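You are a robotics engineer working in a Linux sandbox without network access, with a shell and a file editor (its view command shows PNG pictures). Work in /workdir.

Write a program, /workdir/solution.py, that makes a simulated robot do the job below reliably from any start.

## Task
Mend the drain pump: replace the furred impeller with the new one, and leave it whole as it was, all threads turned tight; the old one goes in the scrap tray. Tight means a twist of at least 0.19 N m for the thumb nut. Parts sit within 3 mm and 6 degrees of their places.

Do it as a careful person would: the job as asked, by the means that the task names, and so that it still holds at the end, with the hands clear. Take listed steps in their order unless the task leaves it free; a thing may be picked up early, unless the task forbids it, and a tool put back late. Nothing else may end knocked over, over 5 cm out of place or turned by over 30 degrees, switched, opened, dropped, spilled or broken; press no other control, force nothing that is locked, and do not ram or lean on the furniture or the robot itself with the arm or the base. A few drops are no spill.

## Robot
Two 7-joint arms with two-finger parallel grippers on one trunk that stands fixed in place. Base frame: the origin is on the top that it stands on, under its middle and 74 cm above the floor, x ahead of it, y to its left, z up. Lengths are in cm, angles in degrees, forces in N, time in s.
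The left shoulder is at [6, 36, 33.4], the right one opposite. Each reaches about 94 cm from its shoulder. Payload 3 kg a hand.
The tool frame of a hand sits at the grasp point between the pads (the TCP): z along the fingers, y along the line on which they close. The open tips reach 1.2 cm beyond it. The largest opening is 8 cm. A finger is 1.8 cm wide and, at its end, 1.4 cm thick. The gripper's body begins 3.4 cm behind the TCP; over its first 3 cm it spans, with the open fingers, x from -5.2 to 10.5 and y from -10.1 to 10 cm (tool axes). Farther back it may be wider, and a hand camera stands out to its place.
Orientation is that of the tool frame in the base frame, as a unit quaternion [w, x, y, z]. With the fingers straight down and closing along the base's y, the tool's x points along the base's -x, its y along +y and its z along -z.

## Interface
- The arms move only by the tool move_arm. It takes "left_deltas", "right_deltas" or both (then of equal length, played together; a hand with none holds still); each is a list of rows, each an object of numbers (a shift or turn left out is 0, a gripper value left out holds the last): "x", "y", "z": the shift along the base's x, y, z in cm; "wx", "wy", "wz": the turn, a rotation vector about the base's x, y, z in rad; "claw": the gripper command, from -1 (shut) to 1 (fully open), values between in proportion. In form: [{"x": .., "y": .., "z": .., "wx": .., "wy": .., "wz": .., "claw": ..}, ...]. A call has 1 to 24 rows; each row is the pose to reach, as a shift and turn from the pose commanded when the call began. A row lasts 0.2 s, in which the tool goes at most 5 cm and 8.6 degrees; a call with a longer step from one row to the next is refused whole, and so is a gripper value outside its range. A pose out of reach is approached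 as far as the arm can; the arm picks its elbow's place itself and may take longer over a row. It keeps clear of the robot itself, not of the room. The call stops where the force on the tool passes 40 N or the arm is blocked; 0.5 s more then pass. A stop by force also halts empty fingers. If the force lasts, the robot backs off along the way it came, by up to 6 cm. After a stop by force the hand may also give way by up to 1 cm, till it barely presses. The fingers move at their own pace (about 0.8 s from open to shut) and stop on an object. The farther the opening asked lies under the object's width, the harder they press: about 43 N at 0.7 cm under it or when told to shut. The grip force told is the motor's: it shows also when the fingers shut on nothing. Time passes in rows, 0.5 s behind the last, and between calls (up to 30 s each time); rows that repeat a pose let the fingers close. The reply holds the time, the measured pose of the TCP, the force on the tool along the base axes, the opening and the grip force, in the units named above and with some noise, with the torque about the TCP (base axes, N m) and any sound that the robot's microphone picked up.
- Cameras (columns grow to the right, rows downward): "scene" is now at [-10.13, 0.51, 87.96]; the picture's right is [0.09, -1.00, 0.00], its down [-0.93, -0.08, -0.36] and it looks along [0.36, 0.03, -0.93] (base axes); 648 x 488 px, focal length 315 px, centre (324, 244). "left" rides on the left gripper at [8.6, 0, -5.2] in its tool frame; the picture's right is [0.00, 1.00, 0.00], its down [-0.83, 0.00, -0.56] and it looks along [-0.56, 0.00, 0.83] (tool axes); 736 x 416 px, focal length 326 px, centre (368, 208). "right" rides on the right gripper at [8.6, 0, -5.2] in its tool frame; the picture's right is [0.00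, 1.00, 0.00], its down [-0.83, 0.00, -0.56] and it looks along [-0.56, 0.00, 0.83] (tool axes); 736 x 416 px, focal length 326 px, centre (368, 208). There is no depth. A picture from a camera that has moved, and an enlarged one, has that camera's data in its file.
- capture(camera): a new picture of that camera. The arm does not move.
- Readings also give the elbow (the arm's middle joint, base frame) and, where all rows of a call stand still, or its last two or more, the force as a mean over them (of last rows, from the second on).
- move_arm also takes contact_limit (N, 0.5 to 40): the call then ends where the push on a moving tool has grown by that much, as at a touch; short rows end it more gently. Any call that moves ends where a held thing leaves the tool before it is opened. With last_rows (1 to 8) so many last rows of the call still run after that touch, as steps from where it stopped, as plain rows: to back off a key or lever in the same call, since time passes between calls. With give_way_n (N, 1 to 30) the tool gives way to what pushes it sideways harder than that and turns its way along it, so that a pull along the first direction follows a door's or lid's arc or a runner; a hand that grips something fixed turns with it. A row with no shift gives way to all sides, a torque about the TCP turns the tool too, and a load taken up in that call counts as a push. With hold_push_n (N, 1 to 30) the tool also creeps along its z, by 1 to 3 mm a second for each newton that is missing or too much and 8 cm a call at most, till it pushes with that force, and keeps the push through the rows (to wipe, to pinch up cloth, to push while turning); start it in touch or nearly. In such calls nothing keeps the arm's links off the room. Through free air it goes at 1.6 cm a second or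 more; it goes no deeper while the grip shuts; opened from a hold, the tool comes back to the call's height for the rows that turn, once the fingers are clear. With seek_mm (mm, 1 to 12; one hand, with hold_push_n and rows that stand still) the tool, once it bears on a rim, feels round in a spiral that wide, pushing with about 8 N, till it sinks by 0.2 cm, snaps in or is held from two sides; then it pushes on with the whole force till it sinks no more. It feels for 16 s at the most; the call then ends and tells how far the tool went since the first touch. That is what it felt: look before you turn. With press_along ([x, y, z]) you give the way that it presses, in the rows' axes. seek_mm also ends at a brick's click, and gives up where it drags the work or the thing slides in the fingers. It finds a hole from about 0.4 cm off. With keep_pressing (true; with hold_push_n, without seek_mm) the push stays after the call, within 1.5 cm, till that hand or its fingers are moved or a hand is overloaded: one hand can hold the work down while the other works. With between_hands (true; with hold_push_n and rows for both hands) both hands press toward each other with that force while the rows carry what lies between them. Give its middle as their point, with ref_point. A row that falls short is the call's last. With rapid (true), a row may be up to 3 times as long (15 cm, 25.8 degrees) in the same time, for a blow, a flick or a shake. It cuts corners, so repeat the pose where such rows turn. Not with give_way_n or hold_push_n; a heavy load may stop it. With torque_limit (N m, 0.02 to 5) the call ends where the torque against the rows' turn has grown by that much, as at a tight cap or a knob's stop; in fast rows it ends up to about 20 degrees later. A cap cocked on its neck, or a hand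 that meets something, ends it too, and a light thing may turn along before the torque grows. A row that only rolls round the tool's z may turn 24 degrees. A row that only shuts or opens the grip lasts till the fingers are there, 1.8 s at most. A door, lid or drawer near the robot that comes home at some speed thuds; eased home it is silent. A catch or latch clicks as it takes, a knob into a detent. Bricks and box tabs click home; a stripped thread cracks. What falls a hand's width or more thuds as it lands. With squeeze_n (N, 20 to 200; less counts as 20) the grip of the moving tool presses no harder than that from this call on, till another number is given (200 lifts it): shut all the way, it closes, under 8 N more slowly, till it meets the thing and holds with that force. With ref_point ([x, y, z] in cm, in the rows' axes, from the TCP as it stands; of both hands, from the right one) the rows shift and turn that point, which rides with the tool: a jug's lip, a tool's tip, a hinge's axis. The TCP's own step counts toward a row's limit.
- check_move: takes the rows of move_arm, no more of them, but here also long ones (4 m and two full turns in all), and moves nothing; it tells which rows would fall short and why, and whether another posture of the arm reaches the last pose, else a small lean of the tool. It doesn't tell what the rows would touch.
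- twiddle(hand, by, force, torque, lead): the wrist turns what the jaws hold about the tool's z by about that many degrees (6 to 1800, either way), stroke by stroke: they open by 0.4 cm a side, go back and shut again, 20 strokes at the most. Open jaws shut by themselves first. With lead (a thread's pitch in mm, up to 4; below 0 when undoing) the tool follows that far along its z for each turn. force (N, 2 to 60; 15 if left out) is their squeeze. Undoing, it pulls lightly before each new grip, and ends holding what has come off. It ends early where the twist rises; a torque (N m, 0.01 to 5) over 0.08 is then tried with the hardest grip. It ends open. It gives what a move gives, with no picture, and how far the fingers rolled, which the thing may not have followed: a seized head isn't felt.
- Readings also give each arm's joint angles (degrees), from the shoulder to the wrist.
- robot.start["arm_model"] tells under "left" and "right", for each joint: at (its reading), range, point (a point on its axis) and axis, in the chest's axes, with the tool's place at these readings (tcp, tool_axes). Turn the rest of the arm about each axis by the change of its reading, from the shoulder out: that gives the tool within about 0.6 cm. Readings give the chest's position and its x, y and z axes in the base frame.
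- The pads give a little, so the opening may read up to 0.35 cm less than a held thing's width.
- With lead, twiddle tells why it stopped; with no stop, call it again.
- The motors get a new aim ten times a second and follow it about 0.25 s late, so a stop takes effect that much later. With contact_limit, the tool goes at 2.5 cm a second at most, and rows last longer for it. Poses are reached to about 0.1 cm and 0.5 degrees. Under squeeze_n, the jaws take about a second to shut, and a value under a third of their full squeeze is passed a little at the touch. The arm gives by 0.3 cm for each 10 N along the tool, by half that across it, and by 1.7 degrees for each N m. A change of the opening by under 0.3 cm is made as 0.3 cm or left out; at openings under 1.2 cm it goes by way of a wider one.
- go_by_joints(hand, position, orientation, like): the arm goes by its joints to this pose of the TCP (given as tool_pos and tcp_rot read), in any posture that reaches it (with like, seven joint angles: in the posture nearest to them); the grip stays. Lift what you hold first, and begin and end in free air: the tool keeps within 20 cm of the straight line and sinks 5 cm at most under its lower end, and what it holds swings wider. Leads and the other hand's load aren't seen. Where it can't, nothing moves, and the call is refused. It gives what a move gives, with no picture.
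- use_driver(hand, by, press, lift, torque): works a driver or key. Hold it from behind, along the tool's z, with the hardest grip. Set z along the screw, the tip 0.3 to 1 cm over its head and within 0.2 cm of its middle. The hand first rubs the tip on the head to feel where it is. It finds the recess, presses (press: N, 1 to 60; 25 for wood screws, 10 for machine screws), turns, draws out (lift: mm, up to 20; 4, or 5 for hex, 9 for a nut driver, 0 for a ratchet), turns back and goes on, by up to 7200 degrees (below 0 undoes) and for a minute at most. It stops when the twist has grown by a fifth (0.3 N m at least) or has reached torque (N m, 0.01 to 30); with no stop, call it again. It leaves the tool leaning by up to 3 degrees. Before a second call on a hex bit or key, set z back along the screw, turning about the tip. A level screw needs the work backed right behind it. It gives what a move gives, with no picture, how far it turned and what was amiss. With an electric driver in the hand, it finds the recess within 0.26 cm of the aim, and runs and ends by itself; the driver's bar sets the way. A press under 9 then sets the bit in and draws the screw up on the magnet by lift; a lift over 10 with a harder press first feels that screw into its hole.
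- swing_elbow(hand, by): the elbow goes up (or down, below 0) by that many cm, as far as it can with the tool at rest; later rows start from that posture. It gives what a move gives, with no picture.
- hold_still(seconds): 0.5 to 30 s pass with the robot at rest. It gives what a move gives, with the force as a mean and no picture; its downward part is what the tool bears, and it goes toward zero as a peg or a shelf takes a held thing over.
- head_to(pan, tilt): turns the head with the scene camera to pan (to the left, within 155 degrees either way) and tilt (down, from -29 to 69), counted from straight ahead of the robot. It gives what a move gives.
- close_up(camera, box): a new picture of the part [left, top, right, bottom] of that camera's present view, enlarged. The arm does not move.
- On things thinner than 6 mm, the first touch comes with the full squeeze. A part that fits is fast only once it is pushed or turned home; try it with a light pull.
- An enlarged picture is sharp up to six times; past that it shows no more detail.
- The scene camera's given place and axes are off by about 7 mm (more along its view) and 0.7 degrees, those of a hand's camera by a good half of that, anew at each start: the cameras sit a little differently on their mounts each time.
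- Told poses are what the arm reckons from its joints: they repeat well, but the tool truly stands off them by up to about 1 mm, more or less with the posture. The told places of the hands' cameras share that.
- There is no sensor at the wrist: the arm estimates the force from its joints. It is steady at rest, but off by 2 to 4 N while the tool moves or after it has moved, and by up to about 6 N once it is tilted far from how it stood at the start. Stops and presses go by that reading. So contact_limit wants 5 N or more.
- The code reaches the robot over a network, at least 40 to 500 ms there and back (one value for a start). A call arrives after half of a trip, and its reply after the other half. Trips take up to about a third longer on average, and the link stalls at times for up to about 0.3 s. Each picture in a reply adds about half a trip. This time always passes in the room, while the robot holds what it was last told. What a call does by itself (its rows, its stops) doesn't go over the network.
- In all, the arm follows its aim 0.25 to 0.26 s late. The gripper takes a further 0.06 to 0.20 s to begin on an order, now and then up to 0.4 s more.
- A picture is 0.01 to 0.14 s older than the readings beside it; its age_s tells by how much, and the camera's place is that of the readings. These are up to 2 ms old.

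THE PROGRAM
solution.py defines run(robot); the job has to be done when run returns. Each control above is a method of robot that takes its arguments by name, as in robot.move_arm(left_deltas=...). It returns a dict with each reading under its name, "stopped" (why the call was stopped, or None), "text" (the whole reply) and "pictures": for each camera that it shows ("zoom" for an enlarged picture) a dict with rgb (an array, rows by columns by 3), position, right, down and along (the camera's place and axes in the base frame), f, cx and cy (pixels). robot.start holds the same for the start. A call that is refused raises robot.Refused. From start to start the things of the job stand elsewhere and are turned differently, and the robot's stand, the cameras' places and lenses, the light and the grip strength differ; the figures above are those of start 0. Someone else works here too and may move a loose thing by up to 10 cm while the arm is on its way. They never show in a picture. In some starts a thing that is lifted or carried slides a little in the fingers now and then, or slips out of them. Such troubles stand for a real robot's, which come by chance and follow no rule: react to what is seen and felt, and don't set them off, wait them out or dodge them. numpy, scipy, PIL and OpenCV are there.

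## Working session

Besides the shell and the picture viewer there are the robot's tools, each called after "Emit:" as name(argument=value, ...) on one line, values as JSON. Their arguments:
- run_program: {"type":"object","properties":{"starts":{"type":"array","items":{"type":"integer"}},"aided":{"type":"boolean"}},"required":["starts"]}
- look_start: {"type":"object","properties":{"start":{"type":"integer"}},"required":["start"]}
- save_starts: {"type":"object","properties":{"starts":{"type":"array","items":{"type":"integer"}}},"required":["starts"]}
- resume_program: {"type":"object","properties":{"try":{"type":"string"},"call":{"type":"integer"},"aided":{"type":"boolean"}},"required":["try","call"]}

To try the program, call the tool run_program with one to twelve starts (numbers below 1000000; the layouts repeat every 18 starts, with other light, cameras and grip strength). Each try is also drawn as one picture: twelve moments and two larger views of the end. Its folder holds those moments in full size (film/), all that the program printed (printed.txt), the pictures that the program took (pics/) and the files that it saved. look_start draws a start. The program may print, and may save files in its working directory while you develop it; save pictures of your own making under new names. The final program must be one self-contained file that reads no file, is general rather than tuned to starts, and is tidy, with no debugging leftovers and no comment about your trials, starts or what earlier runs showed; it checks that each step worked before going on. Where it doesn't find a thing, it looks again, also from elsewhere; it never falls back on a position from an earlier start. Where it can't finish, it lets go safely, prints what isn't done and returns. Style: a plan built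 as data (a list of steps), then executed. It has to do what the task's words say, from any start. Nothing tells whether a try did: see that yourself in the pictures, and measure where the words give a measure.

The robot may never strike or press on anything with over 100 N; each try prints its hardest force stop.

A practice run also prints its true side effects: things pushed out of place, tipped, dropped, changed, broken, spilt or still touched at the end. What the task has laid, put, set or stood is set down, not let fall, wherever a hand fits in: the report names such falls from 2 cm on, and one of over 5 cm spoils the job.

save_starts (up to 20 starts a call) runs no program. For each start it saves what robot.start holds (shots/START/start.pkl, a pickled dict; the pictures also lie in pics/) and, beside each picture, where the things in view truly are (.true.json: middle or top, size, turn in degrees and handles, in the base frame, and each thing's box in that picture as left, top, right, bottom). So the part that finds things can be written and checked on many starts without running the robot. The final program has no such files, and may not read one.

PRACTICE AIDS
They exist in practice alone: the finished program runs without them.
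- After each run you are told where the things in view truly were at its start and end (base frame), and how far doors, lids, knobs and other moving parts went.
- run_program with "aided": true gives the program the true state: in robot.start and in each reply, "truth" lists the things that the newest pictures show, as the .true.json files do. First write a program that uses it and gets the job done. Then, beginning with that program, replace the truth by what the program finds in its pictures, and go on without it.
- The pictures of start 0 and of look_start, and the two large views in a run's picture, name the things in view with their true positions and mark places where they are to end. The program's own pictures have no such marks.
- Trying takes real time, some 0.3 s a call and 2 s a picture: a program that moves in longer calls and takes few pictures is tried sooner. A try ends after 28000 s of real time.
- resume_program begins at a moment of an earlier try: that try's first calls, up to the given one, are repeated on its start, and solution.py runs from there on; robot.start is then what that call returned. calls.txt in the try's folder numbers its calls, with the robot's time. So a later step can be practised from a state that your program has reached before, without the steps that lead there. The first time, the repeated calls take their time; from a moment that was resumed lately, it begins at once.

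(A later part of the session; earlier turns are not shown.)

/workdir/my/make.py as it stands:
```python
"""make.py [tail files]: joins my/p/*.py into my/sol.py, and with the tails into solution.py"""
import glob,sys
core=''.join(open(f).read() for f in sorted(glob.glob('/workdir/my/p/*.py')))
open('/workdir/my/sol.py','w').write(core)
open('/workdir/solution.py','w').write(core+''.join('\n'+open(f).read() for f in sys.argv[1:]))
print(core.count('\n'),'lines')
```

```bash
cd /workdir && cat my/p/e_bench.py
```

```text
# ---------------------------------------------------------------- the bench: what stands where, and where an arm can go

HOVER, CEILING, ELBOW_ROOM, FOREARM_ROOM = 6.0, 46.0, 12.5, 6.5
JOINT_ROOM, MOST_FOLD, SHOULDER_ASIDE = 4.0, 173.6, 58
RISES = np.linspace(0, HOVER, 5)
BACK_OF_BENCH = [Block((45, 150), (-200, 200), (0, 150))]


def leaning_cost(tools, most=80):
    """The cost of each tool pose for not pointing straight down: infinite where it leans too far or to a side."""
    lean = 180 - tilt_of(tools)
    return np.where((lean > most) | (np.abs(tools[:, 2, 1]) > 0.36), np.inf, lean / 5)


def shunning(tools, failed):
    """The extra cost of tool poses for being like one that has failed."""
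    length, angle = apart(tools, failed)
    return np.where((length < 1.5) & (angle < 6), np.inf, 10 * np.exp(-length / 4 - angle / 25))


class Bench:
    def __init__(self, robot):
        self.arms = [Arm(robot, side) for side in ("left", "right")]
        self.pump, self.tray, self.leaflet = make_pump(), make_tray(), make_leaflet()
        self.parts = [make_nut("left nut", STUD_Y), make_nut("right nut", -STUD_Y), make_plate(), make_housing(),
                      make_impeller("furred impeller", "tan"), make_impeller("new impeller", "blue")]
        self.things = {thing.name: thing for thing in (self.pump, self.tray, self.leaflet, *self.parts)}
        self.worker, self.overviews = None, []

    def bodies(self, *skip):
        """The bodies of all that has been found, without these things and what they carry."""
        found = [thing for thing in self.things.values() if not thing.lost and thing not in skip and thing.carrier not in skip]
        return [(POST + BASES, np.eye(4))] + [thing.body for thing in found]

    def other(self, arm):
        return self.arms[1 - self.arms.index(arm)]

    def carried_by(self, carrier):
        return [part for part in self.parts if part.carrier is carrier]

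    # ---- going places

    def effort(self, arm, tools, opening, skip=(), margin=0.2, wary=True, swerving=False):
        """How awkward each tool pose is for an arm: infinite where it is out of reach or too near to something,
        and if wary, also where the arm has failed before. If swerving, the robot is left to keep its forearm off the post."""
        balls, radii, span, bend = arm.posture(tools, opening)
        swing = np.abs(arm.angles(tools)[0] - arm.easy_yaw(tools[:, :3, 3]))
        cost = (32 - span).clip(0) ** 2 / 10 + (span - 62).clip(0) ** 2 / 8 + (swing / 100) ** 2
        cost[(span < 20) | (span > 70.5) | (swing > WRIST_SWING) | (bend < LEAST_BEND)] = np.inf
        cost[room_below(tools, opening) < 0] = np.inf
        cost += sum(shunning(tools, refused) for refused in arm.refused if wary)
        post, arms = [(POST, np.eye(4))], [(BASES, np.eye(4)), *(self.other(arm).bodies if arm is self.worker else ())]
        things = self.bodies(*skip)[1:] + [(BACK_OF_BENCH, self.pump.T)]
        slim = radii.clip(0, 4.5)
        at_post = np.where(swerving & (radii == FOREARM_RADIUS), -FAR, slim)
        for bodies, sizes, wished, weight in ((things, radii, 3.5, 1), (post, at_post, 8, 1 / 6), (arms, slim, 7, 1)):
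            open_ = np.isfinite(cost)
            gaps = (distance(bodies, balls[open_]) - sizes).min(1, initial=FAR)
            cost[open_] += np.where(gaps < margin, np.inf, weight * (wished - gaps).clip(0) ** 2)
        return cost

    def add_effort(self, cost, weight, arm, tools, *details):
        """The costs with the weighted effort of the tool poses added; it is worked out only where they are finite."""
        cost, open_ = cost.copy(), np.isfinite(cost)
        if open_.any():
            cost[open_] += weight * self.effort(arm, tools[open_], *details)
        return cost

    def effort_to_work(self, arm, tools, part, carrier):
        """The effort of coming down on each tool pose to take or leave a part there; on the pump, only upright."""
        on_pump = carrier is self.pump
        cost, skip = leaning_cost(tools, 4 if on_pump else 80), (part, self.pump) if on_pump else (part,)
        if on_pump and isinstance(part, Nut):
            low, high = self.free_swing(arm, part)
            cost += np.abs(arm.angles(tools)[0] - (low + high) / 2) / 3 + (2000 / (high - low) if high > low else np.inf)
        for rise in RISES:
            cost = self.add_effort(cost, 0.05 if rise else 1, arm, raised(tools, rise), part.grip.opening, skip)
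        return cost

    def free_swing(self, arm, nut):
        """The ends of the longest run of yaws through which a hand has room to turn on a nut's stud."""
        seat = self.pump.T @ nut.seats[0]
        yaws = arm.easy_yaw(seat[:3, 3]) + np.arange(-150, 151, 5)
        tools = np.array([nut.tool(yaw, seat) for yaw in yaws])
        free = np.isfinite(self.effort(arm, tools, nut.grip.opening, (nut, self.pump), margin=1.0))
        runs = [list(run) for is_free, run in itertools.groupby(range(len(yaws)), free.__getitem__) if is_free]
        longest = max(runs, key=len, default=[0])
        return yaws[longest[0]], yaws[longest[-1]]

    def first_cramped(self, arm, postures):
        """The index of the first posture in which the elbow or the forearm lacks room; their number if none.
        Where a joint of the shoulder or the wrist comes to its end, the robot swings the elbow round, so it may be anywhere."""
        joints, (low, high) = np.array([arm.joints, *postures]), np.transpose(arm.model["range"])
        limbs, back = np.array([arm.limbs(angles) for angles in joints]), [(BACK_OF_BENCH, self.pump.T)]
        elbow = distance(back, limbs[:, :2]).min(1)
        to_end = np.delete(np.minimum(joints - low, high - joints), ELBOW_JOINT, axis=1).min(1)
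        elbow[to_end < min(JOINT_ROOM, to_end[0] - 1)] = distance(back, arm.shoulder) - UPPER_ARM
        now, *slack = np.minimum(elbow - ELBOW_ROOM, distance(self.bodies(arm)[1:], limbs[:, 2:]).min(1) - FOREARM_ROOM)
        return next((k for k, spare in enumerate(slack) if spare < min(0, now - 0.1)), len(postures))

    def first_barred(self, arm, poses):
        """The index of the first pose that the arm can't follow; their number if none."""
        return min(arm.first_short(poses), self.first_cramped(arm, arm.joints_along(poses, arm.joints)))

    def raise_elbow(self, arm):
        """Bring the elbow back up once it has wandered far round, if it has room there."""
        if abs(arm.joints[2]) > 40:
            swing = arm.elbow_swing((0, 0, 1))
            if self.first_cramped(arm, swing) == len(swing):
                arm.repose("swing_elbow", by=20)

    def free_elbow(self, arm, ways):
        """Swing the elbow from the back of the bench till, on one of the ways, it has room and needn't fold right up.
        Gives that way, or None."""
        swing = arm.elbow_swing(-self.pump.T[:3, 0])
        for steps, way in itertools.product(range(0, len(swing), 2), ways):
            postures = swing[:steps] + arm.joints_along(way, swing[steps])
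            folds = np.array(postures)[steps:, ELBOW_JOINT]
            if folds.max() < MOST_FOLD and self.first_cramped(arm, postures) == len(postures):
                for joints in swing[1:steps + 1]:
                    arm.take_posture(joints)
                return way
        return None

    def clear_ways(self, arm, goal, opening, step_out, swerving):
        """Ways to a pose in free air that keep the hand and its load off all things, the lowest first."""
        start, load = pose((step_out, 0, 0)) @ arm.aim, self.carried_by(arm)
        lead_in = stretch(arm.aim, start) if step_out else []
        for floor, swing in itertools.product(np.arange(min(start[2, 3], goal[2, 3]), CEILING + 3, 3), (False, True)):
            first, last = (raised(T, max(0, min(floor, CEILING) - T[2, 3])) for T in (start, goal))
            across = arm.crossing(first, last, swing)
            tools = np.array(lead_in + across)
            if (np.isfinite(self.effort(arm, tools, opening, load, margin=1.2, wary=False, swerving=swerving)).all()
                    and all(distance(self.bodies(part), apply_all(tools @ part.offset, part.hull)).min() > 1.8 for part in load)):
                yield lead_in + stretch(start, first) + across + stretch(last, goal)

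    def travel(self, arm, goal, opening=None, onward=()):
        """Go to a pose, where there is a way and the arm can go onward; if need be by first stepping out from the trunk,
        with the forearm swerving round the post, or by freeing a cornered elbow. An empty hand opens as asked on the way."""
        barred_early = []
        for step_out, swerving in ((0, False), (12, False), (0, True)):
            for way in itertools.islice(self.clear_ways(arm, goal, max(arm.width, opening or 0), step_out, swerving), 6):
                whole = [*way, *onward]
                barred = self.first_barred(arm, whole)
                if barred == len(whole):
                    arm.move(way, opening)
                    return True
                if barred >= len(way) - 2:
                    return False
                if barred < len(way) / 2:
                    barred_early.append(whole)
        whole = self.free_elbow(arm, barred_early)
        if whole is None or self.first_barred(arm, whole) < len(whole):
            return False
        arm.move(whole[:len(whole) - len(onward)], opening)
        return True

    def go_over_easiest(self, arm, tools, cost, opening=None, rise=HOVER):
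        """Go to rise above the cheapest tool pose that the arm can come down on from there; gives its index, or None."""
        self.raise_elbow(arm)
        for _ in range(40):
            if not np.isfinite(cost).any():
                return None
            best = cost.argmin()
            over = raised(tools[best], rise)
            if self.travel(arm, over, opening, stretch(over, tools[best], 2)):
                return best
            arm.refused.append(tools[best])
            cost = cost + shunning(tools, tools[best])
        return None

    def overview_pose(self, arm, turn):
        return pose((30, 20 * arm.sign, CEILING), pointing_down(-turn * arm.sign, 18))

    def park(self, arm):
        """Swing an arm out to its own side; or else take it back to where it overlooked the bench,
        and turn its shoulder so that the other arm can pass."""
        asides = [arm.shoulder * (1, 1, 0) + rot("z", turn * arm.sign) @ (44, 0, 38) for turn in (60, 90)]
        self.raise_elbow(arm)
        if any(self.travel(arm, pose(aside, pointing_down(arm.easy_yaw(aside)))) for aside in asides):
            return
        if not self.travel(arm, self.overview_pose(arm, 90)):
            raise Trouble(f"the {arm.side} arm can't get out of the way")
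        swing = arm.elbow_swing((0, arm.sign, 0))
        for joints in swing[1:self.first_cramped(arm, swing)]:
            if arm.joints[SHOULDER_JOINT] < SHOULDER_ASIDE:
                arm.take_posture(joints)

    def put_to_work(self, arm):
        if arm is not self.worker:
            self.park(self.other(arm))
            self.worker = arm
        if not arm.calibrated:
            self.calibrate(arm)

    # ---- looking

    def view_of(self, arm, point, away, wish, earlier=()):
        """A picture with this point in its middle, if possible from so far away, near the wished yaw, and unlike earlier ones."""
        choices = lattice(range(0, 360, 15), (-15, 0, 15, 30), (away, away + 12))
        tools = np.array([pose(point, pointing_down(yaw, pitch)) @ pose(-apply(CAMERA_MOUNT, (0, 0, far)))
                          for yaw, pitch, far in choices])
        (yaws, pitches, fars), cams = choices.T, tools @ CAMERA_MOUNT
        cost = self.effort(arm, tools, WIDE, margin=2) + np.abs(wrapped(yaws - wish)) / 6 + np.abs(pitches) / 10
        cost += 30 * (fars > away) + 10 * (pitches < 0)
        cost += sum(20 * hidden(bodies, point, cams[:, :3, 3]) for bodies in (self.bodies()[:1], self.bodies()[1:]))
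        cost += sum(40 * np.exp(-(tilt_of(inverse(view.cam) @ cams) / 25) ** 2) for view in earlier)
        cost[tools[:, 2, 3] > CEILING] = np.inf
        return None if self.go_over_easiest(arm, tools, cost, WIDE, rise=0) is None else arm.look()

    def survey(self):
        """Find the leaflet, the pump, the tray and the new impeller from above; look from more sides while one is missing."""
        wanted = {self.leaflet: 1.5, self.pump: 1.0, self.tray: 1.5, self.things["new impeller"]: 0.7}
        arms = sorted(self.arms, key=lambda arm: arm.sign * arm.T[1, 3])
        for arm in arms:
            inward = pose((30, 20 * arm.sign, max(arm.T[2, 3], 35)), arm.T[:3, :3])
            arm.move(stretch(arm.aim, inward), WIDE)
        for turns in ((45, 135, 90), (180, -45, 0)):
            for arm, turn in itertools.product(arms, turns):
                arm.move(arm.crossing(arm.aim, self.overview_pose(arm, turn)))
                self.overviews.append(arm.look())
            for thing in wanted:
                thing.lost = True
            for thing, step in wanted.items():
                T, score = sweep(thing, self.overviews, self.bodies(), (40, 0, 0), 54, step)
                if score > 0.8:
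                    thing.stand(T)
            if not any(thing.lost for thing in wanted):
                break
        for thing in wanted:
            if thing.lost and thing is not self.leaflet:
                raise Trouble(f"the {thing.name} is nowhere to be seen")
        if self.pump.T[:2, 0] @ self.pump.T[:2, 3] < 0:
            self.pump.stand(self.pump.T @ upright(yaw=180))
        for part in self.parts[:-1]:
            part.stand(self.pump.T @ part.seats[0], self.pump)

    def calibrate(self, arm):
        """Learn how the arm's camera sits on the hand, and where the pump is, from its finger pads and three views."""
        pump, easy = self.pump, arm.easy_yaw(self.pump.T[:3, 3])
        middle = apply(pump.T, (0, 0, 8))
        views = [self.view_of(arm, middle, away, easy + turn) for away, turn in ((30, 0), (21, -75), (21, 75))]
        views = [view for view in views if view]
        if len(views) < 2:
            raise Trouble(f"the {arm.side} hand can't look at the pump")

        def terms(fix, T):
            pieces = [(pump.shapes, np.eye(4))] + [(part.shapes, part.offset) for part in self.carried_by(pump)]
            return [pad_term(view, fix) for view in views] + [
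                (view, shapes,
                 lambda x, view=view, offset=offset: (view.mount @ fix @ nudge(x[:6]), T @ upright(*x[6:]) @ offset),
                 [(other, T @ place) for other, place in pieces if other is not shapes] + self.bodies(pump))
                for view in views for shapes, offset in pieces]

        fixes, guesses = camera_fixes(views[0]), [upright(*pump.T[:2, 3], 0, yaw_of(pump.T))]
        for view in views:
            view.cam = view.mount @ fixes[0]
        if not any(other.calibrated for other in self.arms):
            rough, _ = sweep(pump, views, self.bodies(pump), guesses[0][:3, 3], 3, 0.5)
            guesses = [rough, rough @ upright(yaw=180)]
        spread = (0.15, 0.1, 0.15, 0.5, 0.5, 0.5, 0.3, 0.3, 0.05, 1.5)
        fits = [(*best_fit(terms(fix, T), spread, 6, 0.85), fix, T) for fix in fixes for T in guesses]
        x, support, fix, T = max(fits, key=lambda found: found[1])
        if support < SEEN:
            raise Trouble(f"the {arm.side} camera's pictures don't match the pump")
        arm.fix, arm.calibrated = fix @ nudge(x[:6]), True
        pump.stand(T @ upright(*x[6:]))

    def refresh_pump(self, view):
        others = self.bodies(self.pump) + [part.body for part in self.carried_by(self.pump)]
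        T, support = fit_body([view], *self.pump.body, others, (0.08, 0.08, 0.005, 0.01, 0.01, 0.1))
        if support > SEEN:
            self.pump.stand(T)

    def fit_part(self, view, part, start):
        """The pose near start at which a picture shows a part that is at rest, and the share of its outline found."""
        across, along = part.play if part.carrier is self.pump else (0.2, 0.01)
        spread = (across, across, along, 0.1, 0.1, 4) if part.level else (0.1, 0.1, 0.1, 2, 2, 2)
        return fit_body([view], part.shapes, start, self.bodies(part), spread, tries=6)

    def see_on_pump(self, view, part):
        """Whether the picture shows the part on the pump, about where it is believed to be; notes its exact pose."""
        self.refresh_pump(view)
        T, support = self.fit_part(view, part, part.T)
        if support > SEEN:
            part.stand(T, self.pump)
        return support > SEEN

    def see_loose(self, view, thing, reach=14):
        """Whether the picture shows a loose thing within reach of where it was last; notes its pose."""
        last, step = thing.T, max(0.3, reach / 70) if thing in self.parts else 0.8
        T, score = sweep(thing, [view], self.bodies(thing, thing.carrier or thing), last[:3, 3], reach, step)
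        seen = score > 0.35
        if thing in self.parts:
            yaws = range(0, thing.symmetry, 15) if thing.symmetry < 90 else [0]
            starts = [last] + [T @ upright(yaw=yaw) for yaw in yaws if seen and thing.level]
            T, support = max((self.fit_part(view, thing, start) for start in starts), key=lambda found: found[1])
            seen = support > SEEN
        if seen:
            thing.stand(thing.least_turned(T), thing.carrier)
        return seen

    def lookalikes(self, part):
        """The bodies, not being parts, that have this part's colour."""
        return [(COIL, self.pump.T)] if part.colour == "brass" else []

    def best_lie(self, views, part, starts, dismissed, spread=(0.4, 0.4, 0.4, 8, 8, 8)):
        """Fit a part from each start, away from its twin and from dismissed places.
        Gives the best credit, for outline, colour, being in sight and resting on something, and that pose."""
        others = self.bodies(part)
        colours = [view.likeness(part.colour) * view.uncovered(self.lookalikes(part)) for view in views]
        taken = dismissed + [other.centre for other in self.parts if other is not part and other.radius == part.radius]

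        def tried(start):
            T, support = fit_body(views, part.shapes, start, others, spread)
            hull, centre = apply(T, part.hull), apply(T, part.hull.mean(0))
            inner = centre + 0.7 * (hull - centre)
            pixels = [view.project(inner[view.shows(inner, others)]).astype(int) for view in views]
            shown = np.concatenate([colour[uv[:, 1], uv[:, 0]] for colour, uv in zip(colours, pixels)])
            if len(shown) < len(inner) / 2 or any(np.linalg.norm(centre - place) < 1.5 for place in taken):
                return 0.0, T
            heights = hull[:, 2] - FOOT_TOP * (distance([(PUMP_FOOT, self.pump.T)], hull) == 0)
            gap = min(heights.min(), distance(others, np.vstack([hull, T[:3, 3]])).min())
            doubts = (1 - len(shown) / len(views) / len(inner)) / 4, (0.7 - shown.mean()) / 2, max(-gap - 0.1, gap - 0.7)
            return support - np.clip(doubts, 0, 0.25).sum(), T
        return max(map(tried, starts), key=lambda pair: pair[0])

    def see_fallen(self, views, part, T, reach, dismissed):
        """How well, and in which pose, pictures from several sides best show the part lying within reach of T."""
        supports, cover = self.bodies(part, self.leaflet)[1:], self.bodies(self.pump, self.tray, part) + self.lookalikes(part)
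        middle = apply(T, part.hull.mean(0)) * (1, 1, 0)
        credit, T = self.best_lie(views, part, [T, *(raised(self.pump.T @ part.seats[0], by) for by in (0, 0.8))], dismissed)
        for least, most in ((0, 20), (40, 180)):
            if credit < 0.85:
                starts = scan(part, views, orientations(part, least, most), middle, supports, cover, reach)
                credit, T = self.best_lie(views, part, [T, *starts[:20]], dismissed)
        half = pose((0, 0, part.hull[:, 2].max() / 2))
        flips = [pose(turn=rot("x", angle)) @ inverse(half) for angle in (0, 180)]
        spun = [T @ half @ flip @ upright(yaw=spin) for flip in flips for spin in range(0, part.symmetry, 20)]
        flat = [upright(*(T @ half)[:2, 3], 0, yaw_of(T)) @ half @ flip for flip in flips]
        credit, T = self.best_lie(views, part, flat, dismissed, (0.4, 0.4, 0.02, 0.1, 0.1, 8))
        return max((credit + 0.04, T), self.best_lie(views, part, spun, dismissed), key=lambda pair: pair[0])

    def note_lie(self, part, T):
        """Note that a part has been found at this pose: on its place on the pump, in the tray or loose."""
        off_seat = (inverse(self.pump.T) @ T)[:3, 3] - part.seats[0, :3, 3]
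        in_tray = np.abs(apply(inverse(self.tray.T) @ T, part.hull.mean(0)))
        carrier, floor = (self.tray, TRAY_FLOOR) if np.all(in_tray < (5.9, 4.4, 3)) else (None, 0)
        if tilt_of(T) < 4 and np.hypot(*off_seat[:2]) < 0.3 and -0.3 < off_seat[2] < 1.2:
            part.stand(upright(*T[:3, 3], yaw_of(T)), self.pump)
        elif tilt_of(T) < 5 and T[2, 3] < floor + 0.25:
            part.stand(upright(*T[:2, 3], floor, yaw_of(T)), carrier)
        else:
            part.stand(T, carrier)

    def views_of(self, point, away):
        """Pictures of a point from up to three sides, taken one by one."""
        views = []
        for turn in (0, 115, -115):
            view = self.view_of(self.worker, point, away, self.worker.easy_yaw(point) + turn, views)
            if view:
                views.append(view)
                yield view

    def search(self, thing):
        """Look for a loose thing from several sides, first at its last place and then around it; look closely at a find."""
        last, dismissed = thing.T, []
        for shift in ((0, 0, 0), *circle(20, 0, 6), *circle(40, 0, 10)):
            guess, views = pose(shift) @ last, []
            for view in self.views_of(np.r_[guess[:2, 3], 3], 29):
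                if not thing.lost and self.see_loose(view, thing, reach=40):
                    return
                views.append(view)
            for _ in range(2 if thing in self.parts and len(views) > 1 else 0):
                credit, T = self.see_fallen(views, thing, guess, 15, dismissed)
                if credit < 0.5:
                    break
                centre = apply(T, thing.hull.mean(0))
                close = list(self.views_of(centre, 15 + thing.radius))
                credit, T = self.see_fallen(close if len(close) > 1 else close + views, thing, T, 3, dismissed)
                if credit > 0.65:
                    self.note_lie(thing, thing.least_turned(T))
                    return
                dismissed.append(centre)
        raise Trouble(f"the {thing.name} can't be found")

    def bareness(self, views, places, radius):
        """For each place, the share of the bench within this radius that the pictures show bare; below 0 if it is taken."""
        points = (places[:, None] + np.vstack([circle(radius, 0, 16), circle(radius / 2, 0, 8), [(0, 0, 0)]])).reshape(-1, 3)
        grey, seen = np.zeros(len(points)), np.zeros(len(points))
        for view in views:
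            shown = view.shows(points, self.bodies())
            u, v = view.project(points[shown]).astype(int).T
            grey[shown] += view.likeness("grey")[v, u] > 0.2
            seen += shown
        grey, seen = grey.reshape(len(places), -1), seen.reshape(len(places), -1)
        return np.where((2 * grey < seen).sum(1) > 1, -1, (seen > 0).mean(1))

    def route_costs(self, part, spots):
        """The cost of carrying a part between its seat and each spot: by the length, and more over the pump or by the leaflet."""
        routes = np.linspace((self.pump.T @ part.seats[0])[:3, 3] * (1, 1, 0), spots[..., :3, 3], 15)
        narrow = sum((8 - distance([thing.body], routes)).clip(0) for thing in (self.pump, self.leaflet) if not thing.lost)
        return np.linalg.norm(routes[-1] - routes[0], axis=-1) * (1 / 4 + narrow.mean(0) / 12)

    def free_spots(self, part):
        """Upright poses on the bare bench before the robot and near the pump, places by yaws, and the part's room in each."""
        offsets = np.arange(-36, 37, 3)
        places = self.pump.T[:3, 3] * (1, 1, 0) + lattice(offsets, offsets, [0])
        places = places[(places[:, 0] > ROBOT_FRONT) & (self.bareness(self.overviews, places, part.radius + 3) > 0.5)]
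        spots = np.array([upright(*place, yaw) for place in places for yaw in range(0, 360, 30)]).reshape(-1, 12, 4, 4)
        footprint = np.unique(np.c_[part.hull[:, :2].round(), np.ones(len(part.hull))], axis=0)
        return spots, distance(self.bodies(part), apply_all(spots, footprint)).min(2)
```

```bash
cd /workdir && head -c 29000 my/p/f_job.py
```

```text
# ---------------------------------------------------------------- handling the parts

FULL_SQUEEZE, NUT_SQUEEZE = 200, 40
BEARING_TWIST, TIGHT_TWIST, PRESS_HOME, PRESS_FIT = 0.29, 0.24, 30, 1.0
LEAST_STROKE, MOST_TURNING, TRIAL_LIFT = 39, 2 * 360 * THREAD_LENGTH / THREAD_PITCH, 0.33
REGRIPS, SHOVE, OPEN_BENCH = 6, 9, 22


def missing(part, complaint):
    """The trouble of a part that isn't where it was believed to be; it will be searched for."""
    part.lost = True
    return Trouble(f"the {part.name} {complaint}")


def grasp_costs(part):
    """How poor each grasp of the part's present grip is: infinite where the hand would run into the part itself."""
    grip = part.grip
    tools, cost = part.T @ grip.grasps, np.linspace(0, 12, len(grip.grasps)) + 15 * part.grips.index(grip)
    open_ = np.flatnonzero(np.isfinite(leaning_cost(tools)) & (room_below(tools, grip.opening) > 0))
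    for rise, opening in ((0, grip.width + 0.3), (0.6, grip.opening), (1.2, grip.opening), (2, grip.opening), (3, grip.opening)):
        middles, radii = hand_balls(opening)
        open_ = open_[(distance([part.body], apply_all(raised(tools[open_], rise), middles)) - radii).min(1) > -0.05]
    cost[np.setdiff1d(range(len(cost)), open_)] = np.inf
    if not part.level:
        rests = np.array([most_upright(part, grasp) for grasp in grip.grasps[open_]]).reshape(-1, 4, 4)
        cost[open_] += tilt_of(rests) / 2 + 8 * apply_all(rests, part.hull)[..., 2].min(1)
    return cost


class Job(Bench):
    """The steps of the job. Each can be taken up again at whatever point it was broken off."""

    def in_hand(self, part):
        return part.carrier in self.arms

    def check_jaws(self, part):
        if abs(self.worker.width - part.grip.width) > 0.3:
            raise Trouble(f"the jaws don't hold the {part.name}")

    def check_hold(self, view, part):
        """Make sure that the part is still in the hand, and note how it sits there and whether it has slid."""
        self.check_jaws(part)
        across = unit(np.cross((0, 1, 0), apply(part.offset, part.hull.mean(0)) - CAMERA_MOUNT[:3, 3]))

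        def shifted(x):
            return nudge(np.r_[x[0] * across + (0, x[1], 0), x[2:]]) @ part.offset
        term = (view, part.shapes, lambda x: (view.cam, view.tool @ shifted(x)), [])
        x, support = best_fit([term], (0.05, 0.03, 0.2, 0.5, 8), 8, 0.82)
        if support > 0.65 and abs(x[0]) < 0.06 and abs(x[3]) < 1.5:
            part.offset = shifted(x)
            return
        part.askew = True
        term = (view, part.shapes, lambda x: (view.cam, view.tool @ nudge(x) @ part.offset), [])
        x, support = best_fit([term], (0.25, 0.03, 0.7, 0.5, 8, 2), 100, 0.85)
        if support > SEEN:
            part.offset = nudge(x) @ part.offset

    # ---- taking

    def go_over(self, part, goals=None, carrier=None):
        """Bring an open hand over a part, if possible for a grasp that can leave it at one of the goals.
        Gives the grasp, or None."""
        options = []
        for grip in part.grips[:1] if part.carrier is self.pump or goals is not None else part.grips:
            part.grip, grasps = grip, grip.grasps
            own = grasp_costs(part)
            for arm in self.arms:
                cost = own + 25 * (arm is not self.worker)
                open_ = np.isfinite(cost)
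                cost[open_] += self.effort_to_work(arm, part.T @ grasps[open_], part, part.carrier)
                open_ = np.isfinite(cost)
                if goals is not None:
                    there = (goals[:, None] @ grasps[open_]).reshape(-1, 4, 4)
                    cost[open_] += self.effort_to_work(arm, there, part, carrier).reshape(len(goals), -1).min(0)
                if np.isfinite(cost).any():
                    options.append((arm, grip, cost))
        for arm, grip, cost in sorted(options, key=lambda option: option[2].min()):
            part.grip = grip
            self.put_to_work(arm)
            best = self.go_over_easiest(arm, part.T @ grip.grasps, cost, grip.opening)
            if best is not None:
                return grip.grasps[best]
        return None if goals is None else self.go_over(part)

    def shoves(self, arm, part):
        """Pushes with one finger of the open hand that give a part more room: their first and last tool poses, and costs."""
        hull, lengths = apply(part.T, part.hull), np.arange(1, SHOVE + 1)
        hands = np.array([T @ pose((0, side * (WIDE / 2 + 0.7), 0)) for side in (-1, 1)
                          for T in from_above(max(0, hull[:, 2].min()) + 1.4, pitches=range(-75, 76, 15))])
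        starts, ways, gains = [], [], []
        for way in circle(1, 0, 16):
            moved = hull + (0, 0, 0.65) + lengths[:, None, None] * way
            gaps = distance(self.bodies(part), moved).min(1)
            off_robot = distance(self.bodies()[:1], moved).min(1)
            room = gaps.clip(0, 8) + off_robot.clip(0, 15) + moved[..., 0].min(1).clip(None, OPEN_BENCH)
            side = np.cross(way, (0, 0, 1))
            along, across = ((hull - part.centre) @ axis for axis in (way, side))
            for off in (0, 0.6 * across.min(), 0.6 * across.max()):
                behind = part.centre * (1, 1, 0) + off * side + (along[np.abs(across - off) < 1.8].min() - 1.6) * way
                starts.append(pose(behind) @ hands)
                ways.append(way)
                gains.append(np.where(np.minimum.accumulate(gaps) > 0, room + lengths / 2 - 2 * (off != 0), -np.inf))
        starts, ways, gains = np.vstack(starts), np.repeat(ways, len(hands), axis=0), np.repeat(gains, len(hands), axis=0)

        def pushed(length):
            ends = starts.copy()
            ends[:, :3, 3] += np.reshape(length, (-1, 1)) * ways
            return ends
        cost, totals = np.where(np.isfinite(gains[:, 2]), leaning_cost(starts), np.inf), np.full(gains.shape, np.inf)
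        for rise in RISES:
            cost = self.add_effort(cost, 0.06, arm, raised(starts, rise), WIDE)
        for length in lengths[2::2]:
            cost = self.add_effort(cost, 0.1, arm, pushed(length), WIDE, [part])
            totals[:, length - 1] = cost - 5 * gains[:, length - 1]
        return starts, pushed(lengths[totals.argmin(1)]), totals.min(1)

    def shove(self, part):
        """Push a part that no hand can close on, and find it again."""
        for arm in sorted(self.arms, key=lambda arm: arm is not self.worker):
            starts, ends, cost = self.shoves(arm, part)
            if np.isfinite(cost).any():
                self.put_to_work(arm)
                best = self.go_over_easiest(arm, starts, cost, WIDE)
                if best is not None:
                    arm.refused.append(starts[best])
                    if not arm.come_down(starts[best]):
                        arm.feel_to(ends[best], limit=10)
                    arm.feel_to(starts[best], raised(starts[best], HOVER), limit=15)
                    part.lost = True
                    self.search(part)
                    return
        raise missing(part, "is out of the hands' reach")

    def hover_over(self, part, goals, carrier):
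        """Bring an open hand over the part where it truly is; gives the grasp."""
        for _ in range(6):
            grasp, arm = self.go_over(part, goals if part.level else None, carrier), self.worker
            if part.carrier is self.pump:
                if grasp is None:
                    raise Trouble(f"no hand can get at the {part.name}")
                if not self.see_on_pump(arm.look(), part):
                    raise missing(part, "isn't seen on the pump")
            elif grasp is None:
                self.shove(part)
            elif not self.see_loose(arm.look(), part):
                self.search(part)
            if grasp is not None and is_near(raised(part.T @ grasp, HOVER), arm.aim, 0.7, 6):
                return grasp
        raise missing(part, "isn't where it was seen")

    def seize(self, part, goals=None, carrier=None):
        grasp, arm = self.hover_over(part, goals, carrier), self.worker
        if arm.come_down(part.T @ grasp):
            if not is_near(arm.T, part.T @ grasp, 0.3, 3):
                arm.refused.append(part.T @ grasp)
                raise missing(part, "has something in the fingers' way")
            arm.move([raised(arm.T, 0.15)])
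        view = arm.look()
        if view.shows(apply(part.T, part.hull), self.bodies(part)).mean() > 0.4:
            T, support = self.fit_part(view, part, part.T)
            if support < SEEN or not is_near(T, part.T, 0.25, 6):
                arm.refused += [] if part.carrier is self.pump else [part.T @ grasp]
                raise missing(part, "isn't between the fingers")
            part.stand(T, part.carrier)
        arm.jaws(SHUT, squeeze_n=FULL_SQUEEZE)
        self.check_jaws(part)

    def lift(self, part):
        """Lift the part that the jaws have closed on, which has centred it between them."""
        arm = self.worker
        held, clear = inverse(arm.aim) @ part.T, raised(arm.aim, HOVER)
        held[1, 3] = 0
        if arm.feel_to(raised(arm.aim, 2.5), limit=part.pull):
            raise missing(part, "doesn't come free")
        part.carrier, part.offset, part.askew = arm, held, not part.level or part.grip is not part.grips[0]
        arm.move(stretch(arm.aim, clear, 1.5))
        self.check_jaws(part)

    def pick_up(self, part, goals=None, carrier=None):
        if not self.in_hand(part):
            self.seize(part, goals, carrier)
            self.lift(part)

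    # ---- leaving

    def bring_over(self, part, places, carrier, extra=0.0):
        """Hold the part over the easiest of these poses on a carrier (None: the bench), having looked at both.
        Gives the tool pose at which it would be there, or None if this hold can't take it to any."""
        arm, extra = self.worker, extra + np.zeros(len(places))

        def tools():
            return (carrier.T if carrier else np.eye(4)) @ places @ inverse(part.offset)

        for _ in range(6):
            if part.askew and carrier is self.pump:
                return None
            cost, open_ = extra.copy(), np.isfinite(extra)
            cost[open_] += self.effort_to_work(arm, tools()[open_], part, carrier)
            best = self.go_over_easiest(arm, tools(), cost)
            if best is None:
                return None
            view = arm.look()
            self.check_hold(view, part)
            if carrier is self.pump:
                self.refresh_pump(view)
                ready = not part.askew
            elif carrier is self.tray:
                ready = self.see_loose(view, self.tray)
                if not ready:
                    self.search(self.tray)
            else:
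                ready = self.bareness([view], places[[best], :3, 3] * (1, 1, 0), part.radius + 1)[0] >= 0
                if not ready:
                    extra[apart(places, places[best])[0] < 2 * part.radius + 1] = np.inf
            if ready and is_near(raised(tools()[best], HOVER), arm.aim, 1.0 if carrier else 2.5, 6):
                return tools()[best]
        raise Trouble(f"the {part.name} can't be brought over its place")

    def lower(self, part, tool, carrier, early=0.0):
        """Lower the held part till it touches, which should be with the tool at this pose or so much higher."""
        arm = self.worker
        arm.come_down(tool, min(1.0 if part.askew else 0.45, room_below(tool, part.grip.opening)) - early, limit=6)
        self.check_jaws(part)
        if arm.T[2, 3] - tool[2, 3] > early + (0.25 if carrier is self.pump else 1.5):
            part.askew = True
            raise Trouble(f"the {part.name} catches on the way down")

    def let_go(self, part, T, carrier):
        """Open the jaws, draw back, and see how the part has come to rest; on the pump, that has to be on its seat."""
        arm = self.worker
        part.stand(T, carrier)
        arm.jaws(part.grip.opening)
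        back = arm.aim @ pose((0, 0, 0 if part.level else -3))
        arm.move(stretch(arm.aim, back, 1.5) + stretch(back, raised(back, HOVER), 1.5))
        if carrier is self.pump:
            if not (self.see_on_pump(arm.look(), part) and is_near(part.seats, part.offset, 0.22, 4).any()):
                raise missing(part, "doesn't sit in its place")
        elif part.askew or not self.see_loose(arm.look(), part, reach=2):
            part.lost = True
            self.search(part)

    def put(self, part, tool, carrier):
        self.lower(part, tool, carrier)
        self.let_go(part, tool @ part.offset, carrier)

    def set_aside(self, part, goals=None, carrier=None):
        """Leave the held part on the bench near the pump, where a hand that can take it on to the goals reaches it."""
        spots, room = self.free_spots(part)
        cost = np.where(room < 3, np.inf, self.route_costs(part, spots) + (6 - room).clip(0))
        cost += 0.7 * (OPEN_BENCH - distance(self.bodies()[:1], spots[..., :3, 3])).clip(0)
        rest = most_upright(part, inverse(part.offset))
        if tilt_of(rest) > 0:
            cost += 3 * (12 - room).clip(0)
        elif goals is not None:
            grasps = part.grips[0].grasps
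            there = (goals[:, None] @ grasps).reshape(-1, 4, 4)
            onward = {arm: self.effort_to_work(arm, there, part, carrier) for arm in self.arms}
            arm = min(onward, key=lambda arm: onward[arm].min() + 10 * (arm is not self.worker))
            again = spots.reshape(-1, 4, 4) @ grasps[onward[arm].argmin() % len(grasps)]
            cost += self.effort_to_work(arm, again, part, None).reshape(cost.shape).min(1, keepdims=True).clip(0, 200)
        tool = self.bring_over(part, spots.reshape(-1, 4, 4) @ rest, None, cost.ravel())
        if tool is None:
            raise Trouble(f"there is no room to put the {part.name} down")
        self.put(part, tool, None)

    def carry(self, part, places, carrier):
        """Bring the part over one of these poses on a carrier, changing the hold on the bench if need be."""
        for _ in range(REGRIPS):
            self.pick_up(part, carrier.T @ places, carrier)
            tool = self.bring_over(part, places, carrier)
            if tool is not None:
                return tool
            self.set_aside(part, carrier.T @ places, carrier)
        raise Trouble(f"no hold takes the {part.name} to the {carrier.name}")

    # ---- turning nuts

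    def stroke_ends(self, nut):
        """The free swing, shortened to what the robot can follow from the tool's present yaw."""
        arm, ends = self.worker, []
        for end in self.free_swing(arm, nut):
            poses = rolling(arm.aim, end - arm.yaw, step=13)
            reached = self.first_barred(arm, poses)
            ends.append(end if reached == len(poses) else arm.yaw + (end - arm.yaw) * max(0, reached - 1) / len(poses))
        if ends[1] - ends[0] < LEAST_STROKE:
            arm.refused.append(arm.aim)
            raise Trouble(f"the hand has no room to turn the {nut.name}")
        return ends

    def turn_nut(self, nut, to_yaw, **options):
        """One stroke, with the hand following the thread. Gives True where a limit among the options ended it."""
        arm, from_yaw, out = self.worker, self.worker.yaw, nut.thread_left

        def out_at(yaw):
            return np.clip(out + THREAD_PITCH * (yaw - from_yaw) / 360, 0, THREAD_LENGTH)
        stopped = arm.move(rolling(arm.aim, to_yaw - from_yaw, out_at(to_yaw) - out), **options)
        nut.offset = raised(nut.seats[0], out_at(arm.yaw))
        return stopped

    def regrip(self, nut, at_yaw):
        arm = self.worker
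        arm.jaws(nut.grip.opening)
        over = raised(nut.tool(arm.yaw), 0.3)
        arm.move([over, *rolling(over, at_yaw - arm.yaw), nut.tool(at_yaw)])
        arm.jaws(SHUT, squeeze_n=NUT_SQUEEZE)
        self.check_jaws(nut)

    def is_threaded(self):
        """Try the nut in the jaws with a light pull; one that is free stays lifted."""
        arm, height = self.worker, self.worker.T[2, 3]
        rest = raised(arm.aim, height - arm.aim[2, 3])
        arm.move([raised(rest, TRIAL_LIFT)] * 2)
        threaded = arm.T[2, 3] - height < 0.4 * TRIAL_LIFT
        if threaded:
            arm.move([rest])
        return threaded

    def holds_twist(self, nut):
        """Turn on in small steps till the twist reads high, and measure it by what goes when the jaws open."""
        arm = self.worker
        for _ in range(LEAST_STROKE // 3):
            arm.move(rolling(arm.aim, -3) * 2)
            if arm.twist > BEARING_TWIST:
                break
        twist = arm.twist
        arm.move([arm.aim] * 3, nut.grip.opening)
        return twist - arm.twist > TIGHT_TWIST

    def screw_off(self, nut):
        """Turn the nut in the jaws up its stud till it is free."""
        low, high = self.stroke_ends(nut)
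        for _ in range(math.ceil(MOST_TURNING / (high - low))):
            self.turn_nut(nut, high)
            if nut.thread_left > THREAD_LENGTH - THREAD_PITCH and not self.is_threaded():
                return
            self.regrip(nut, low)
        raise Trouble(f"the {nut.name} doesn't come off")

    def catch_thread(self, nut, low, high):
        """Turn the nut on the stud's tip under a light push till it holds."""
        arm = self.worker
        for _ in range(1 + math.ceil(720 / (high - low))):
            arm.move([raised(arm.aim, -0.12)], squeeze_n=NUT_SQUEEZE)
            arm.move(rolling(arm.aim, low - arm.yaw), torque_limit=BEARING_TWIST)
            if self.is_threaded():
                return
            arm.feel_to(raised(arm.aim, -TRIAL_LIFT), step=0.05)
            self.regrip(nut, high)
        raise missing(nut, "doesn't catch its thread")

    def screw_down(self, nut):
        """Turn the nut in the jaws down its stud till it is tight."""
        arm, (low, high) = self.worker, self.stroke_ends(nut)
        self.catch_thread(nut, low, high)
        for _ in range(6 + math.ceil(MOST_TURNING / (high - low))):
            if arm.yaw - low < LEAST_STROKE:
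                self.regrip(nut, high)
            from_yaw = arm.yaw
            bears = self.turn_nut(nut, low, torque_limit=BEARING_TWIST)
            if nut.thread_left < 0.01 or bears and (nut.thread_left < 0.12 or from_yaw - arm.yaw < 30):
                self.regrip(nut, max(arm.yaw, low + LEAST_STROKE))
                if self.holds_twist(nut):
                    return
                self.regrip(nut, high)
        raise Trouble(f"the {nut.name} doesn't come tight")

    # ---- the steps

    def get_ready(self):
        if not self.carried_by(self.pump):
            self.survey()
        tools = self.pump.T @ np.array([pose((0, 0, NUT_SEAT), pointing_down(yaw)) for yaw in range(0, 360, 15)])
        self.put_to_work(min(self.arms, key=lambda arm: self.effort(arm, tools, 4, [self.pump]).clip(0, 30).mean()))

    def take_off(self, part):
        """Take a part off the pump and leave it standing on the bench."""
        for _ in range(REGRIPS):
            self.pick_up(part)
            self.set_aside(part)
            if part.level:
                return
        raise Trouble(f"the {part.name} doesn't stay standing")

    def unscrew(self, nut):
        if nut.carrier is self.pump:
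            self.seize(nut)
            self.screw_off(nut)
            self.lift(nut)
        self.take_off(nut)

    def look_at(self, thing):
        self.search(thing)

    def scrap(self, part):
        if part.carrier is self.tray and self.go_over(part) is None:
            return
        places = itertools.product((-2.4, 0, 2.4), (-0.9, 0, 0.9), [TRAY_FLOOR], range(0, 360, 30))
        self.put(part, self.carry(part, np.array([upright(*place) for place in places]), self.tray), self.tray)
        if part.carrier is not self.tray:
            raise Trouble(f"the {part.name} isn't in the tray")

    def press_on(self, part):
        tool = self.carry(part, part.seats, self.pump)
        arm, goal = self.worker, tool @ part.offset
        self.lower(part, tool, self.pump, early=PRESS_FIT)
        arm.press(PRESS_HOME, PRESS_FIT + 1.4)
        self.let_go(part, raised(goal, max(0, arm.T[2, 3] - tool[2, 3])), self.pump)

    def seat(self, part):
        self.put(part, self.carry(part, part.seats, self.pump), self.pump)

    def screw_on(self, nut):
        if nut.carrier is self.pump:
            self.seize(nut)
        else:
            self.lower(nut, self.carry(nut, nut.seats, self.pump), self.pump, early=THREAD_LENGTH)
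            nut.carrier, nut.offset = self.pump, raised(nut.seats[0], THREAD_LENGTH)
        self.screw_down(nut)
        self.let_go(nut, self.pump.T @ nut.seats[0], self.pump)

    def stand_clear(self):
        self.park(self.worker)

    # ---- when something goes wrong

    def recover(self):
        """Note a part that has left the hand, let go of what isn't being carried, and rise clear."""
        arm = self.worker
        if arm is None:
            return
        for part in self.carried_by(arm):
            if arm.width < part.grip.width - 0.3:
                part.stand(upright(*part.T[:2, 3], 0, yaw_of(part.T)))
                part.lost = True
        if not self.carried_by(arm):
            arm.jaws(np.clip(arm.width + 0.6, 3, WIDE))
        arm.feel_to(raised(arm.aim, np.clip(20 - arm.aim[2, 3], 0.5, HOVER)), limit=15)

    def give_up(self):
        """Put down what the hand holds, if need be right where it is, and move away."""
        arm = self.worker
        if arm is None:
            return
        with contextlib.suppress(Trouble):
            for part in self.carried_by(arm):
                self.set_aside(part)
        with contextlib.suppress(Trouble):
            for part in self.carried_by(arm):
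                arm.feel_to(raised(arm.aim, -part.T[2, 3]), step=0.2)
                self.let_go(part, part.T, None)
        with contextlib.suppress(Trouble):
            self.stand_clear()


# ---------------------------------------------------------------- the plan

PLAN = [
    (Job.get_ready,),
    (Job.unscrew, "left nut"),
    (Job.unscrew, "right nut"),
    (Job.take_off, "clamp plate"),
    (Job.take_off, "pump housing"),
    (Job.look_at, "scrap tray"),
    (Job.scrap, "furred impeller"),
    (Job.look_at, "new impeller"),
    (Job.press_on, "new impeller"),
    (Job.seat, "pump housing"),
    (Job.seat, "clamp plate"),
    (Job.screw_on, "left nut"),
    (Job.screw_on, "right nut"),
    (Job.stand_clear,),
]
ATTEMPTS = 7


def title(step):
    return " ".join([step[0].__name__.replace("_", " "), *step[1:]])


def attempt(job, step):
    """Do one step, taking it up again after trouble; gives whether it is done."""
    action, things = step[0], [job.things[name] for name in step[1:]]
    for arm in job.arms:
        arm.refused.clear()
    for _ in range(ATTEMPTS):
        try:
            for thing in things:
                if thing.lost:
                    job.search(thing)
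            action(job, *things)
            return True
        except Trouble as trouble:
            print(f"{title(step)}: {trouble}")
            with contextlib.suppress(Trouble):
                job.recover()
    return False


def run(robot):
    job = Job(robot)
    for done, step in enumerate(PLAN):
        if not attempt(job, step):
            job.give_up()
            print("Not done:", ", ".join(map(title, PLAN[done:])))
            return
    print("The pump is mended.")
```

```bash
cd /workdir && cat my/mkresume.py my/t_res.py my/t_x.py | head -90; sed -n 430,450p runs/058_start405/calls.txt | cut -c1-160
```

```text
"""mkresume.py rundir call : writes my/t_res.py, which rebuilds the Job at the last picture up to that call"""
import sys,pickle,glob,os,re,base64
import numpy as np
run,call=sys.argv[1],int(sys.argv[2])
sts=[c for c in sorted(int(os.path.basename(x)[2:-4]) for x in glob.glob(f'runs/{run}/st*.pkl')) if c<=call]
st=pickle.load(open(f'runs/{run}/st{sts[-1]:03d}.pkl','rb'))
s0=pickle.load(open('shots/0/start.pkl','rb'))
fixes={}
for l in open(f'runs/{run}/log.txt'):
    m=re.match(r'\[(\d+) .*\] calibrate (\w+) \(.*\) \[(.*)\] \[(.*)\]',l)
    if m and int(m[1])<=call: fixes[m[2]]=[float(x) for x in (m[3]+' '+m[4]).split()]
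n=int(run.split('start')[1]); p=f'shots/{n}/start.pkl'
if os.path.exists(p): s0=pickle.load(open(p,'rb'))
things={n:(T.round(4).tolist(),c) for n,(T,c) in st['things'].items()}
open('my/t_res.py','w').write(f'''
def _resumed(robot):
    r=robot.hold_still(seconds=0.5); robot.start.update(r)
    robot.start.setdefault('arm_model',{ {k:{a:np.array(b).tolist() for a,b in v.items()} for k,v in s0['arm_model'].items() if k in ('left','right')} })
    job=Job(robot); by={{**job.things,**{{a.side:a for a in job.arms}}}}
    for n,(T,c) in {things}.items(): job.things[n].stand(np.array(T),by.get(c))
    for a in job.arms:
        if a.side in {fixes}: a.fix,a.calibrated=nudge({fixes}[a.side]),True
    b0=job.bareness
    job.bareness=lambda views,places,radius: b0(views,places,radius) if views else 1.0*np.all(np.abs(apply(inverse(job.pump.T),places)[:,:2])<(30,55),axis=1)
    return job
def _finish(robot,side,name,step,last=99):
    robot=_Robot(robot); job=_resumed(robot); job.worker=[a for a in job.arms if a.side==side][0]
    if name: job.things[name].lost=True
    for s in PLAN[step:last]:
        if not attempt(job,s): print('FAILED',title(s)); return
    print('done')
''')

def _resumed(robot):
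    r=robot.hold_still(seconds=0.5); robot.start.update(r)
    robot.start.setdefault('arm_model',{'left': {'at': [2.99, -32.76, 4.75, 139.94, 2.67, 72.78, 6.28], 'range': [[-164.0, 164.0], [-99.0, 99.0], [-164.0, 164.0], [6.0, 174.0], [-164.0, 164.0], [-33.0, 179.0], [-209.0, 119.0]], 'point': [[6.0, 36.0, 0.0], [6.0, 36.0, 0.0], [-11.08, 36.89, 26.58], [-4.21, 35.85, 31.03], [34.64, 31.25, 27.51], [34.64, 31.25, 27.51], [43.38, 30.3, 16.8]], 'axis': [[0.0, 0.0, -1.0], [0.0522, 0.9986, 0.0], [0.5404, -0.0282, -0.8409], [0.1215, 0.9916, 0.0448], [-0.9494, 0.1029, 0.2966], [0.1079, 0.9942, 0.0003], [0.0005, -0.0004, 1.0]], 'slides': [False, False, False, False, False, False, False], 'tcp': [43.38, 30.31, 6.8], 'tool_axes': [[-1.0, -0.0016, 0.0005], [-0.0016, 1.0, 0.0004], [-0.0005, 0.0004, -1.0]]}, 'right': {'at': [-3.19, 13.6, 3.58, 92.19, -0.91, 74.16, 0.58], 'range': [[-164.0, 164.0], [-99.0, 99.0], [-164.0, 164.0], [6.0, 174.0], [-164.0, 164.0], [-33.0, 179.0], [-209.0, 119.0]], 'point': [[6.0, -36.0, 0.0], [6.0, -36.0, 0.0], [13.42, -36.41, 30.72], [21.44, -36.35, 28.78], [60.63, -36.12, 26.29], [60.63, -36.12, 26.29], [69.45, -36.04, 15.6]], 'axis': [[0.0, 0.0, 1.0], [0.0557, 0.9984, 0.0], [0.2347, -0.0131, 0.972], [-0.0049, 0.9999, 0.0147], [0.9624, 0.0087, -0.2717], [-0.0093, 1.0, -0.0007], [0.0014, -0.0006, -1.0]], 'slides': [False, False, False, False, False, False, False], 'tcp': [69.46, -36.05, 5.6], 'tool_axes': [[-1.0, 0.0008, -0.0014], [0.0008, 1.0, -0.0006], [0.0014, -0.0006, -1.0]]}})
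    job=Job(robot); by={**job.things,**{a.side:a for a in job.arms}}
    for n,(T,c) in {'pump': ([[0.7085, 0.7057, -0.0, 12.7308], [-0.7057, 0.7085, -0.0001, -2.7923], [-0.0, 0.0001, 1.0, 0.0241], [0.0, 0.0, 0.0, 1.0]], None), 'scrap tray': ([[0.2545, -0.9671, 0.0, 32.325], [0.9671, 0.2545, 0.0, 11.15], [0.0, 0.0, 1.0, 0.0], [0.0, 0.0, 0.0, 1.0]], None), 'leaflet': ([[-0.8829, 0.4695, 0.0, 39.625], [-0.4695, -0.8829, 0.0, -18.0], [0.0, 0.0, 1.0, 0.0], [0.0, 0.0, 0.0, 1.0]], None), 'left nut': ([[-0.868, 0.4966, 0.0, 30.6928], [-0.4966, -0.868, -0.0, -2.6668], [-0.0, 0.0, 1.0, 0.0], [0.0, 0.0, 0.0, 1.0]], None), 'right nut': ([[-0.0081, 1.0, 0.0, 24.7789], [-1.0, -0.0081, -0.0, -5.7573], [-0.0, 0.0, 1.0, 0.0], [0.0, 0.0, 0.0, 1.0]], None), 'clamp plate': ([[0.8663, -0.4996, 0.0006, 48.7248], [0.4996, 0.8663, -0.0005, 15.2159], [-0.0003, 0.0007, 1.0, 0.0014], [0.0, 0.0, 0.0, 1.0]], None), 'pump housing': ([[-0.0377, 0.9993, 0.0001, 36.8152], [-0.9993, -0.0377, 0.0005, 27.0923], [0.0005, -0.0001, 1.0, 0.0011], [0.0, 0.0, 0.0, 1.0]], None), 'furred impeller': ([[0.268, 0.9634, 0.0001, 32.3242], [-0.9634, 0.268, 0.0, 11.1609], [0.0, -0.0001, 1.0, 0.4018], [0.0, 0.0, 0.0, 1.0]], 'scrap tray'), 'new impeller': ([[0.9994, 0.0349, 0.0, 4.9], [-0.0349, 0.9994, -0.0, -9.375], [-0.0, 0.0, 1.0, 0.0], [0.0, 0.0, 0.0, 1.0]], None)}.items(): job.things[n].stand(np.array(T),by.get(c))
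    for a in job.arms:
        if a.side in {'left': [0.163, -0.105, 0.106, 0.006, -0.323, -0.071], 'right': [0.463, -0.01, -0.179, 0.517, -0.178, -0.053]}: a.fix,a.calibrated=nudge({'left': [0.163, -0.105, 0.106, 0.006, -0.323, -0.071], 'right': [0.463, -0.01, -0.179, 0.517, -0.178, -0.053]}[a.side]),True
    b0=job.bareness
    job.bareness=lambda views,places,radius: b0(views,places,radius) if views else 1.0*np.all(np.abs(apply(inverse(job.pump.T),places)[:,:2])<(30,55),axis=1)
    return job
def _finish(robot,side,name,step,last=99):
    robot=_Robot(robot); job=_resumed(robot); job.worker=[a for a in job.arms if a.side==side][0]
    if name: job.things[name].lost=True
    for s in PLAN[step:last]:
        if not attempt(job,s): print('FAILED',title(s)); return
    print('done')
def run(robot): _finish(robot,'right','new impeller',8,9)
430 923.5 s move_arm
431 924.0 s capture
432 926.9 s move_arm
433 930.8 s move_arm
434 931.2 s capture
435 932.9 s move_arm
436 934.8 s move_arm
437 936.3 s move_arm
438 936.8 s check_move
439 938.6 s move_arm
440 940.1 s move_arm
441 943.2 s move_arm
442 943.6 s check_move
443 946.1 s move_arm
444 946.5 s capture
445 947.3 s check_move
446 951.5 s move_arm
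447 952.0 s capture
448 952.7 s check_move
449 958.5 s move_arm
450 960.9 s move_arm
```

```bash
cd /workdir && python3 my/mkresume.py 058_start405 441 && echo "def run(robot): _finish(robot,'right','right nut',12)" > my/t_x.py && python3 my/make.py my/t_log.py my/t_res.py my/t_x.py && grep -n "^\[44[0-3] " runs/058_start405/log.txt | cut -c1-200 | head
```

```text
1824 lines
647:[440 940s]   mv r 1  [32.05, -1.34, 14.69] F [-0.99, -1.21, -1.82] Tz -0.12 w 3.01 g 0.0 j [40, 1, 13, -41] e 65  
648:[441 943s]   mv r 11 {'contact_limit': 15} [31.97, -1.39, 20.01] F [-0.7, -0.3, -1.0] Tz -0.09 w 3.01 g 0.1 j [40, -7, 14, -44] e 66  
649:[443 946s]   mv r 5  [33.97, -8.79, 21.86] F [-1.0, 0.5, -1.0] Tz -0.05 w 8.0 g 0.0 j [38, -17, 7, -63] e 66  
```

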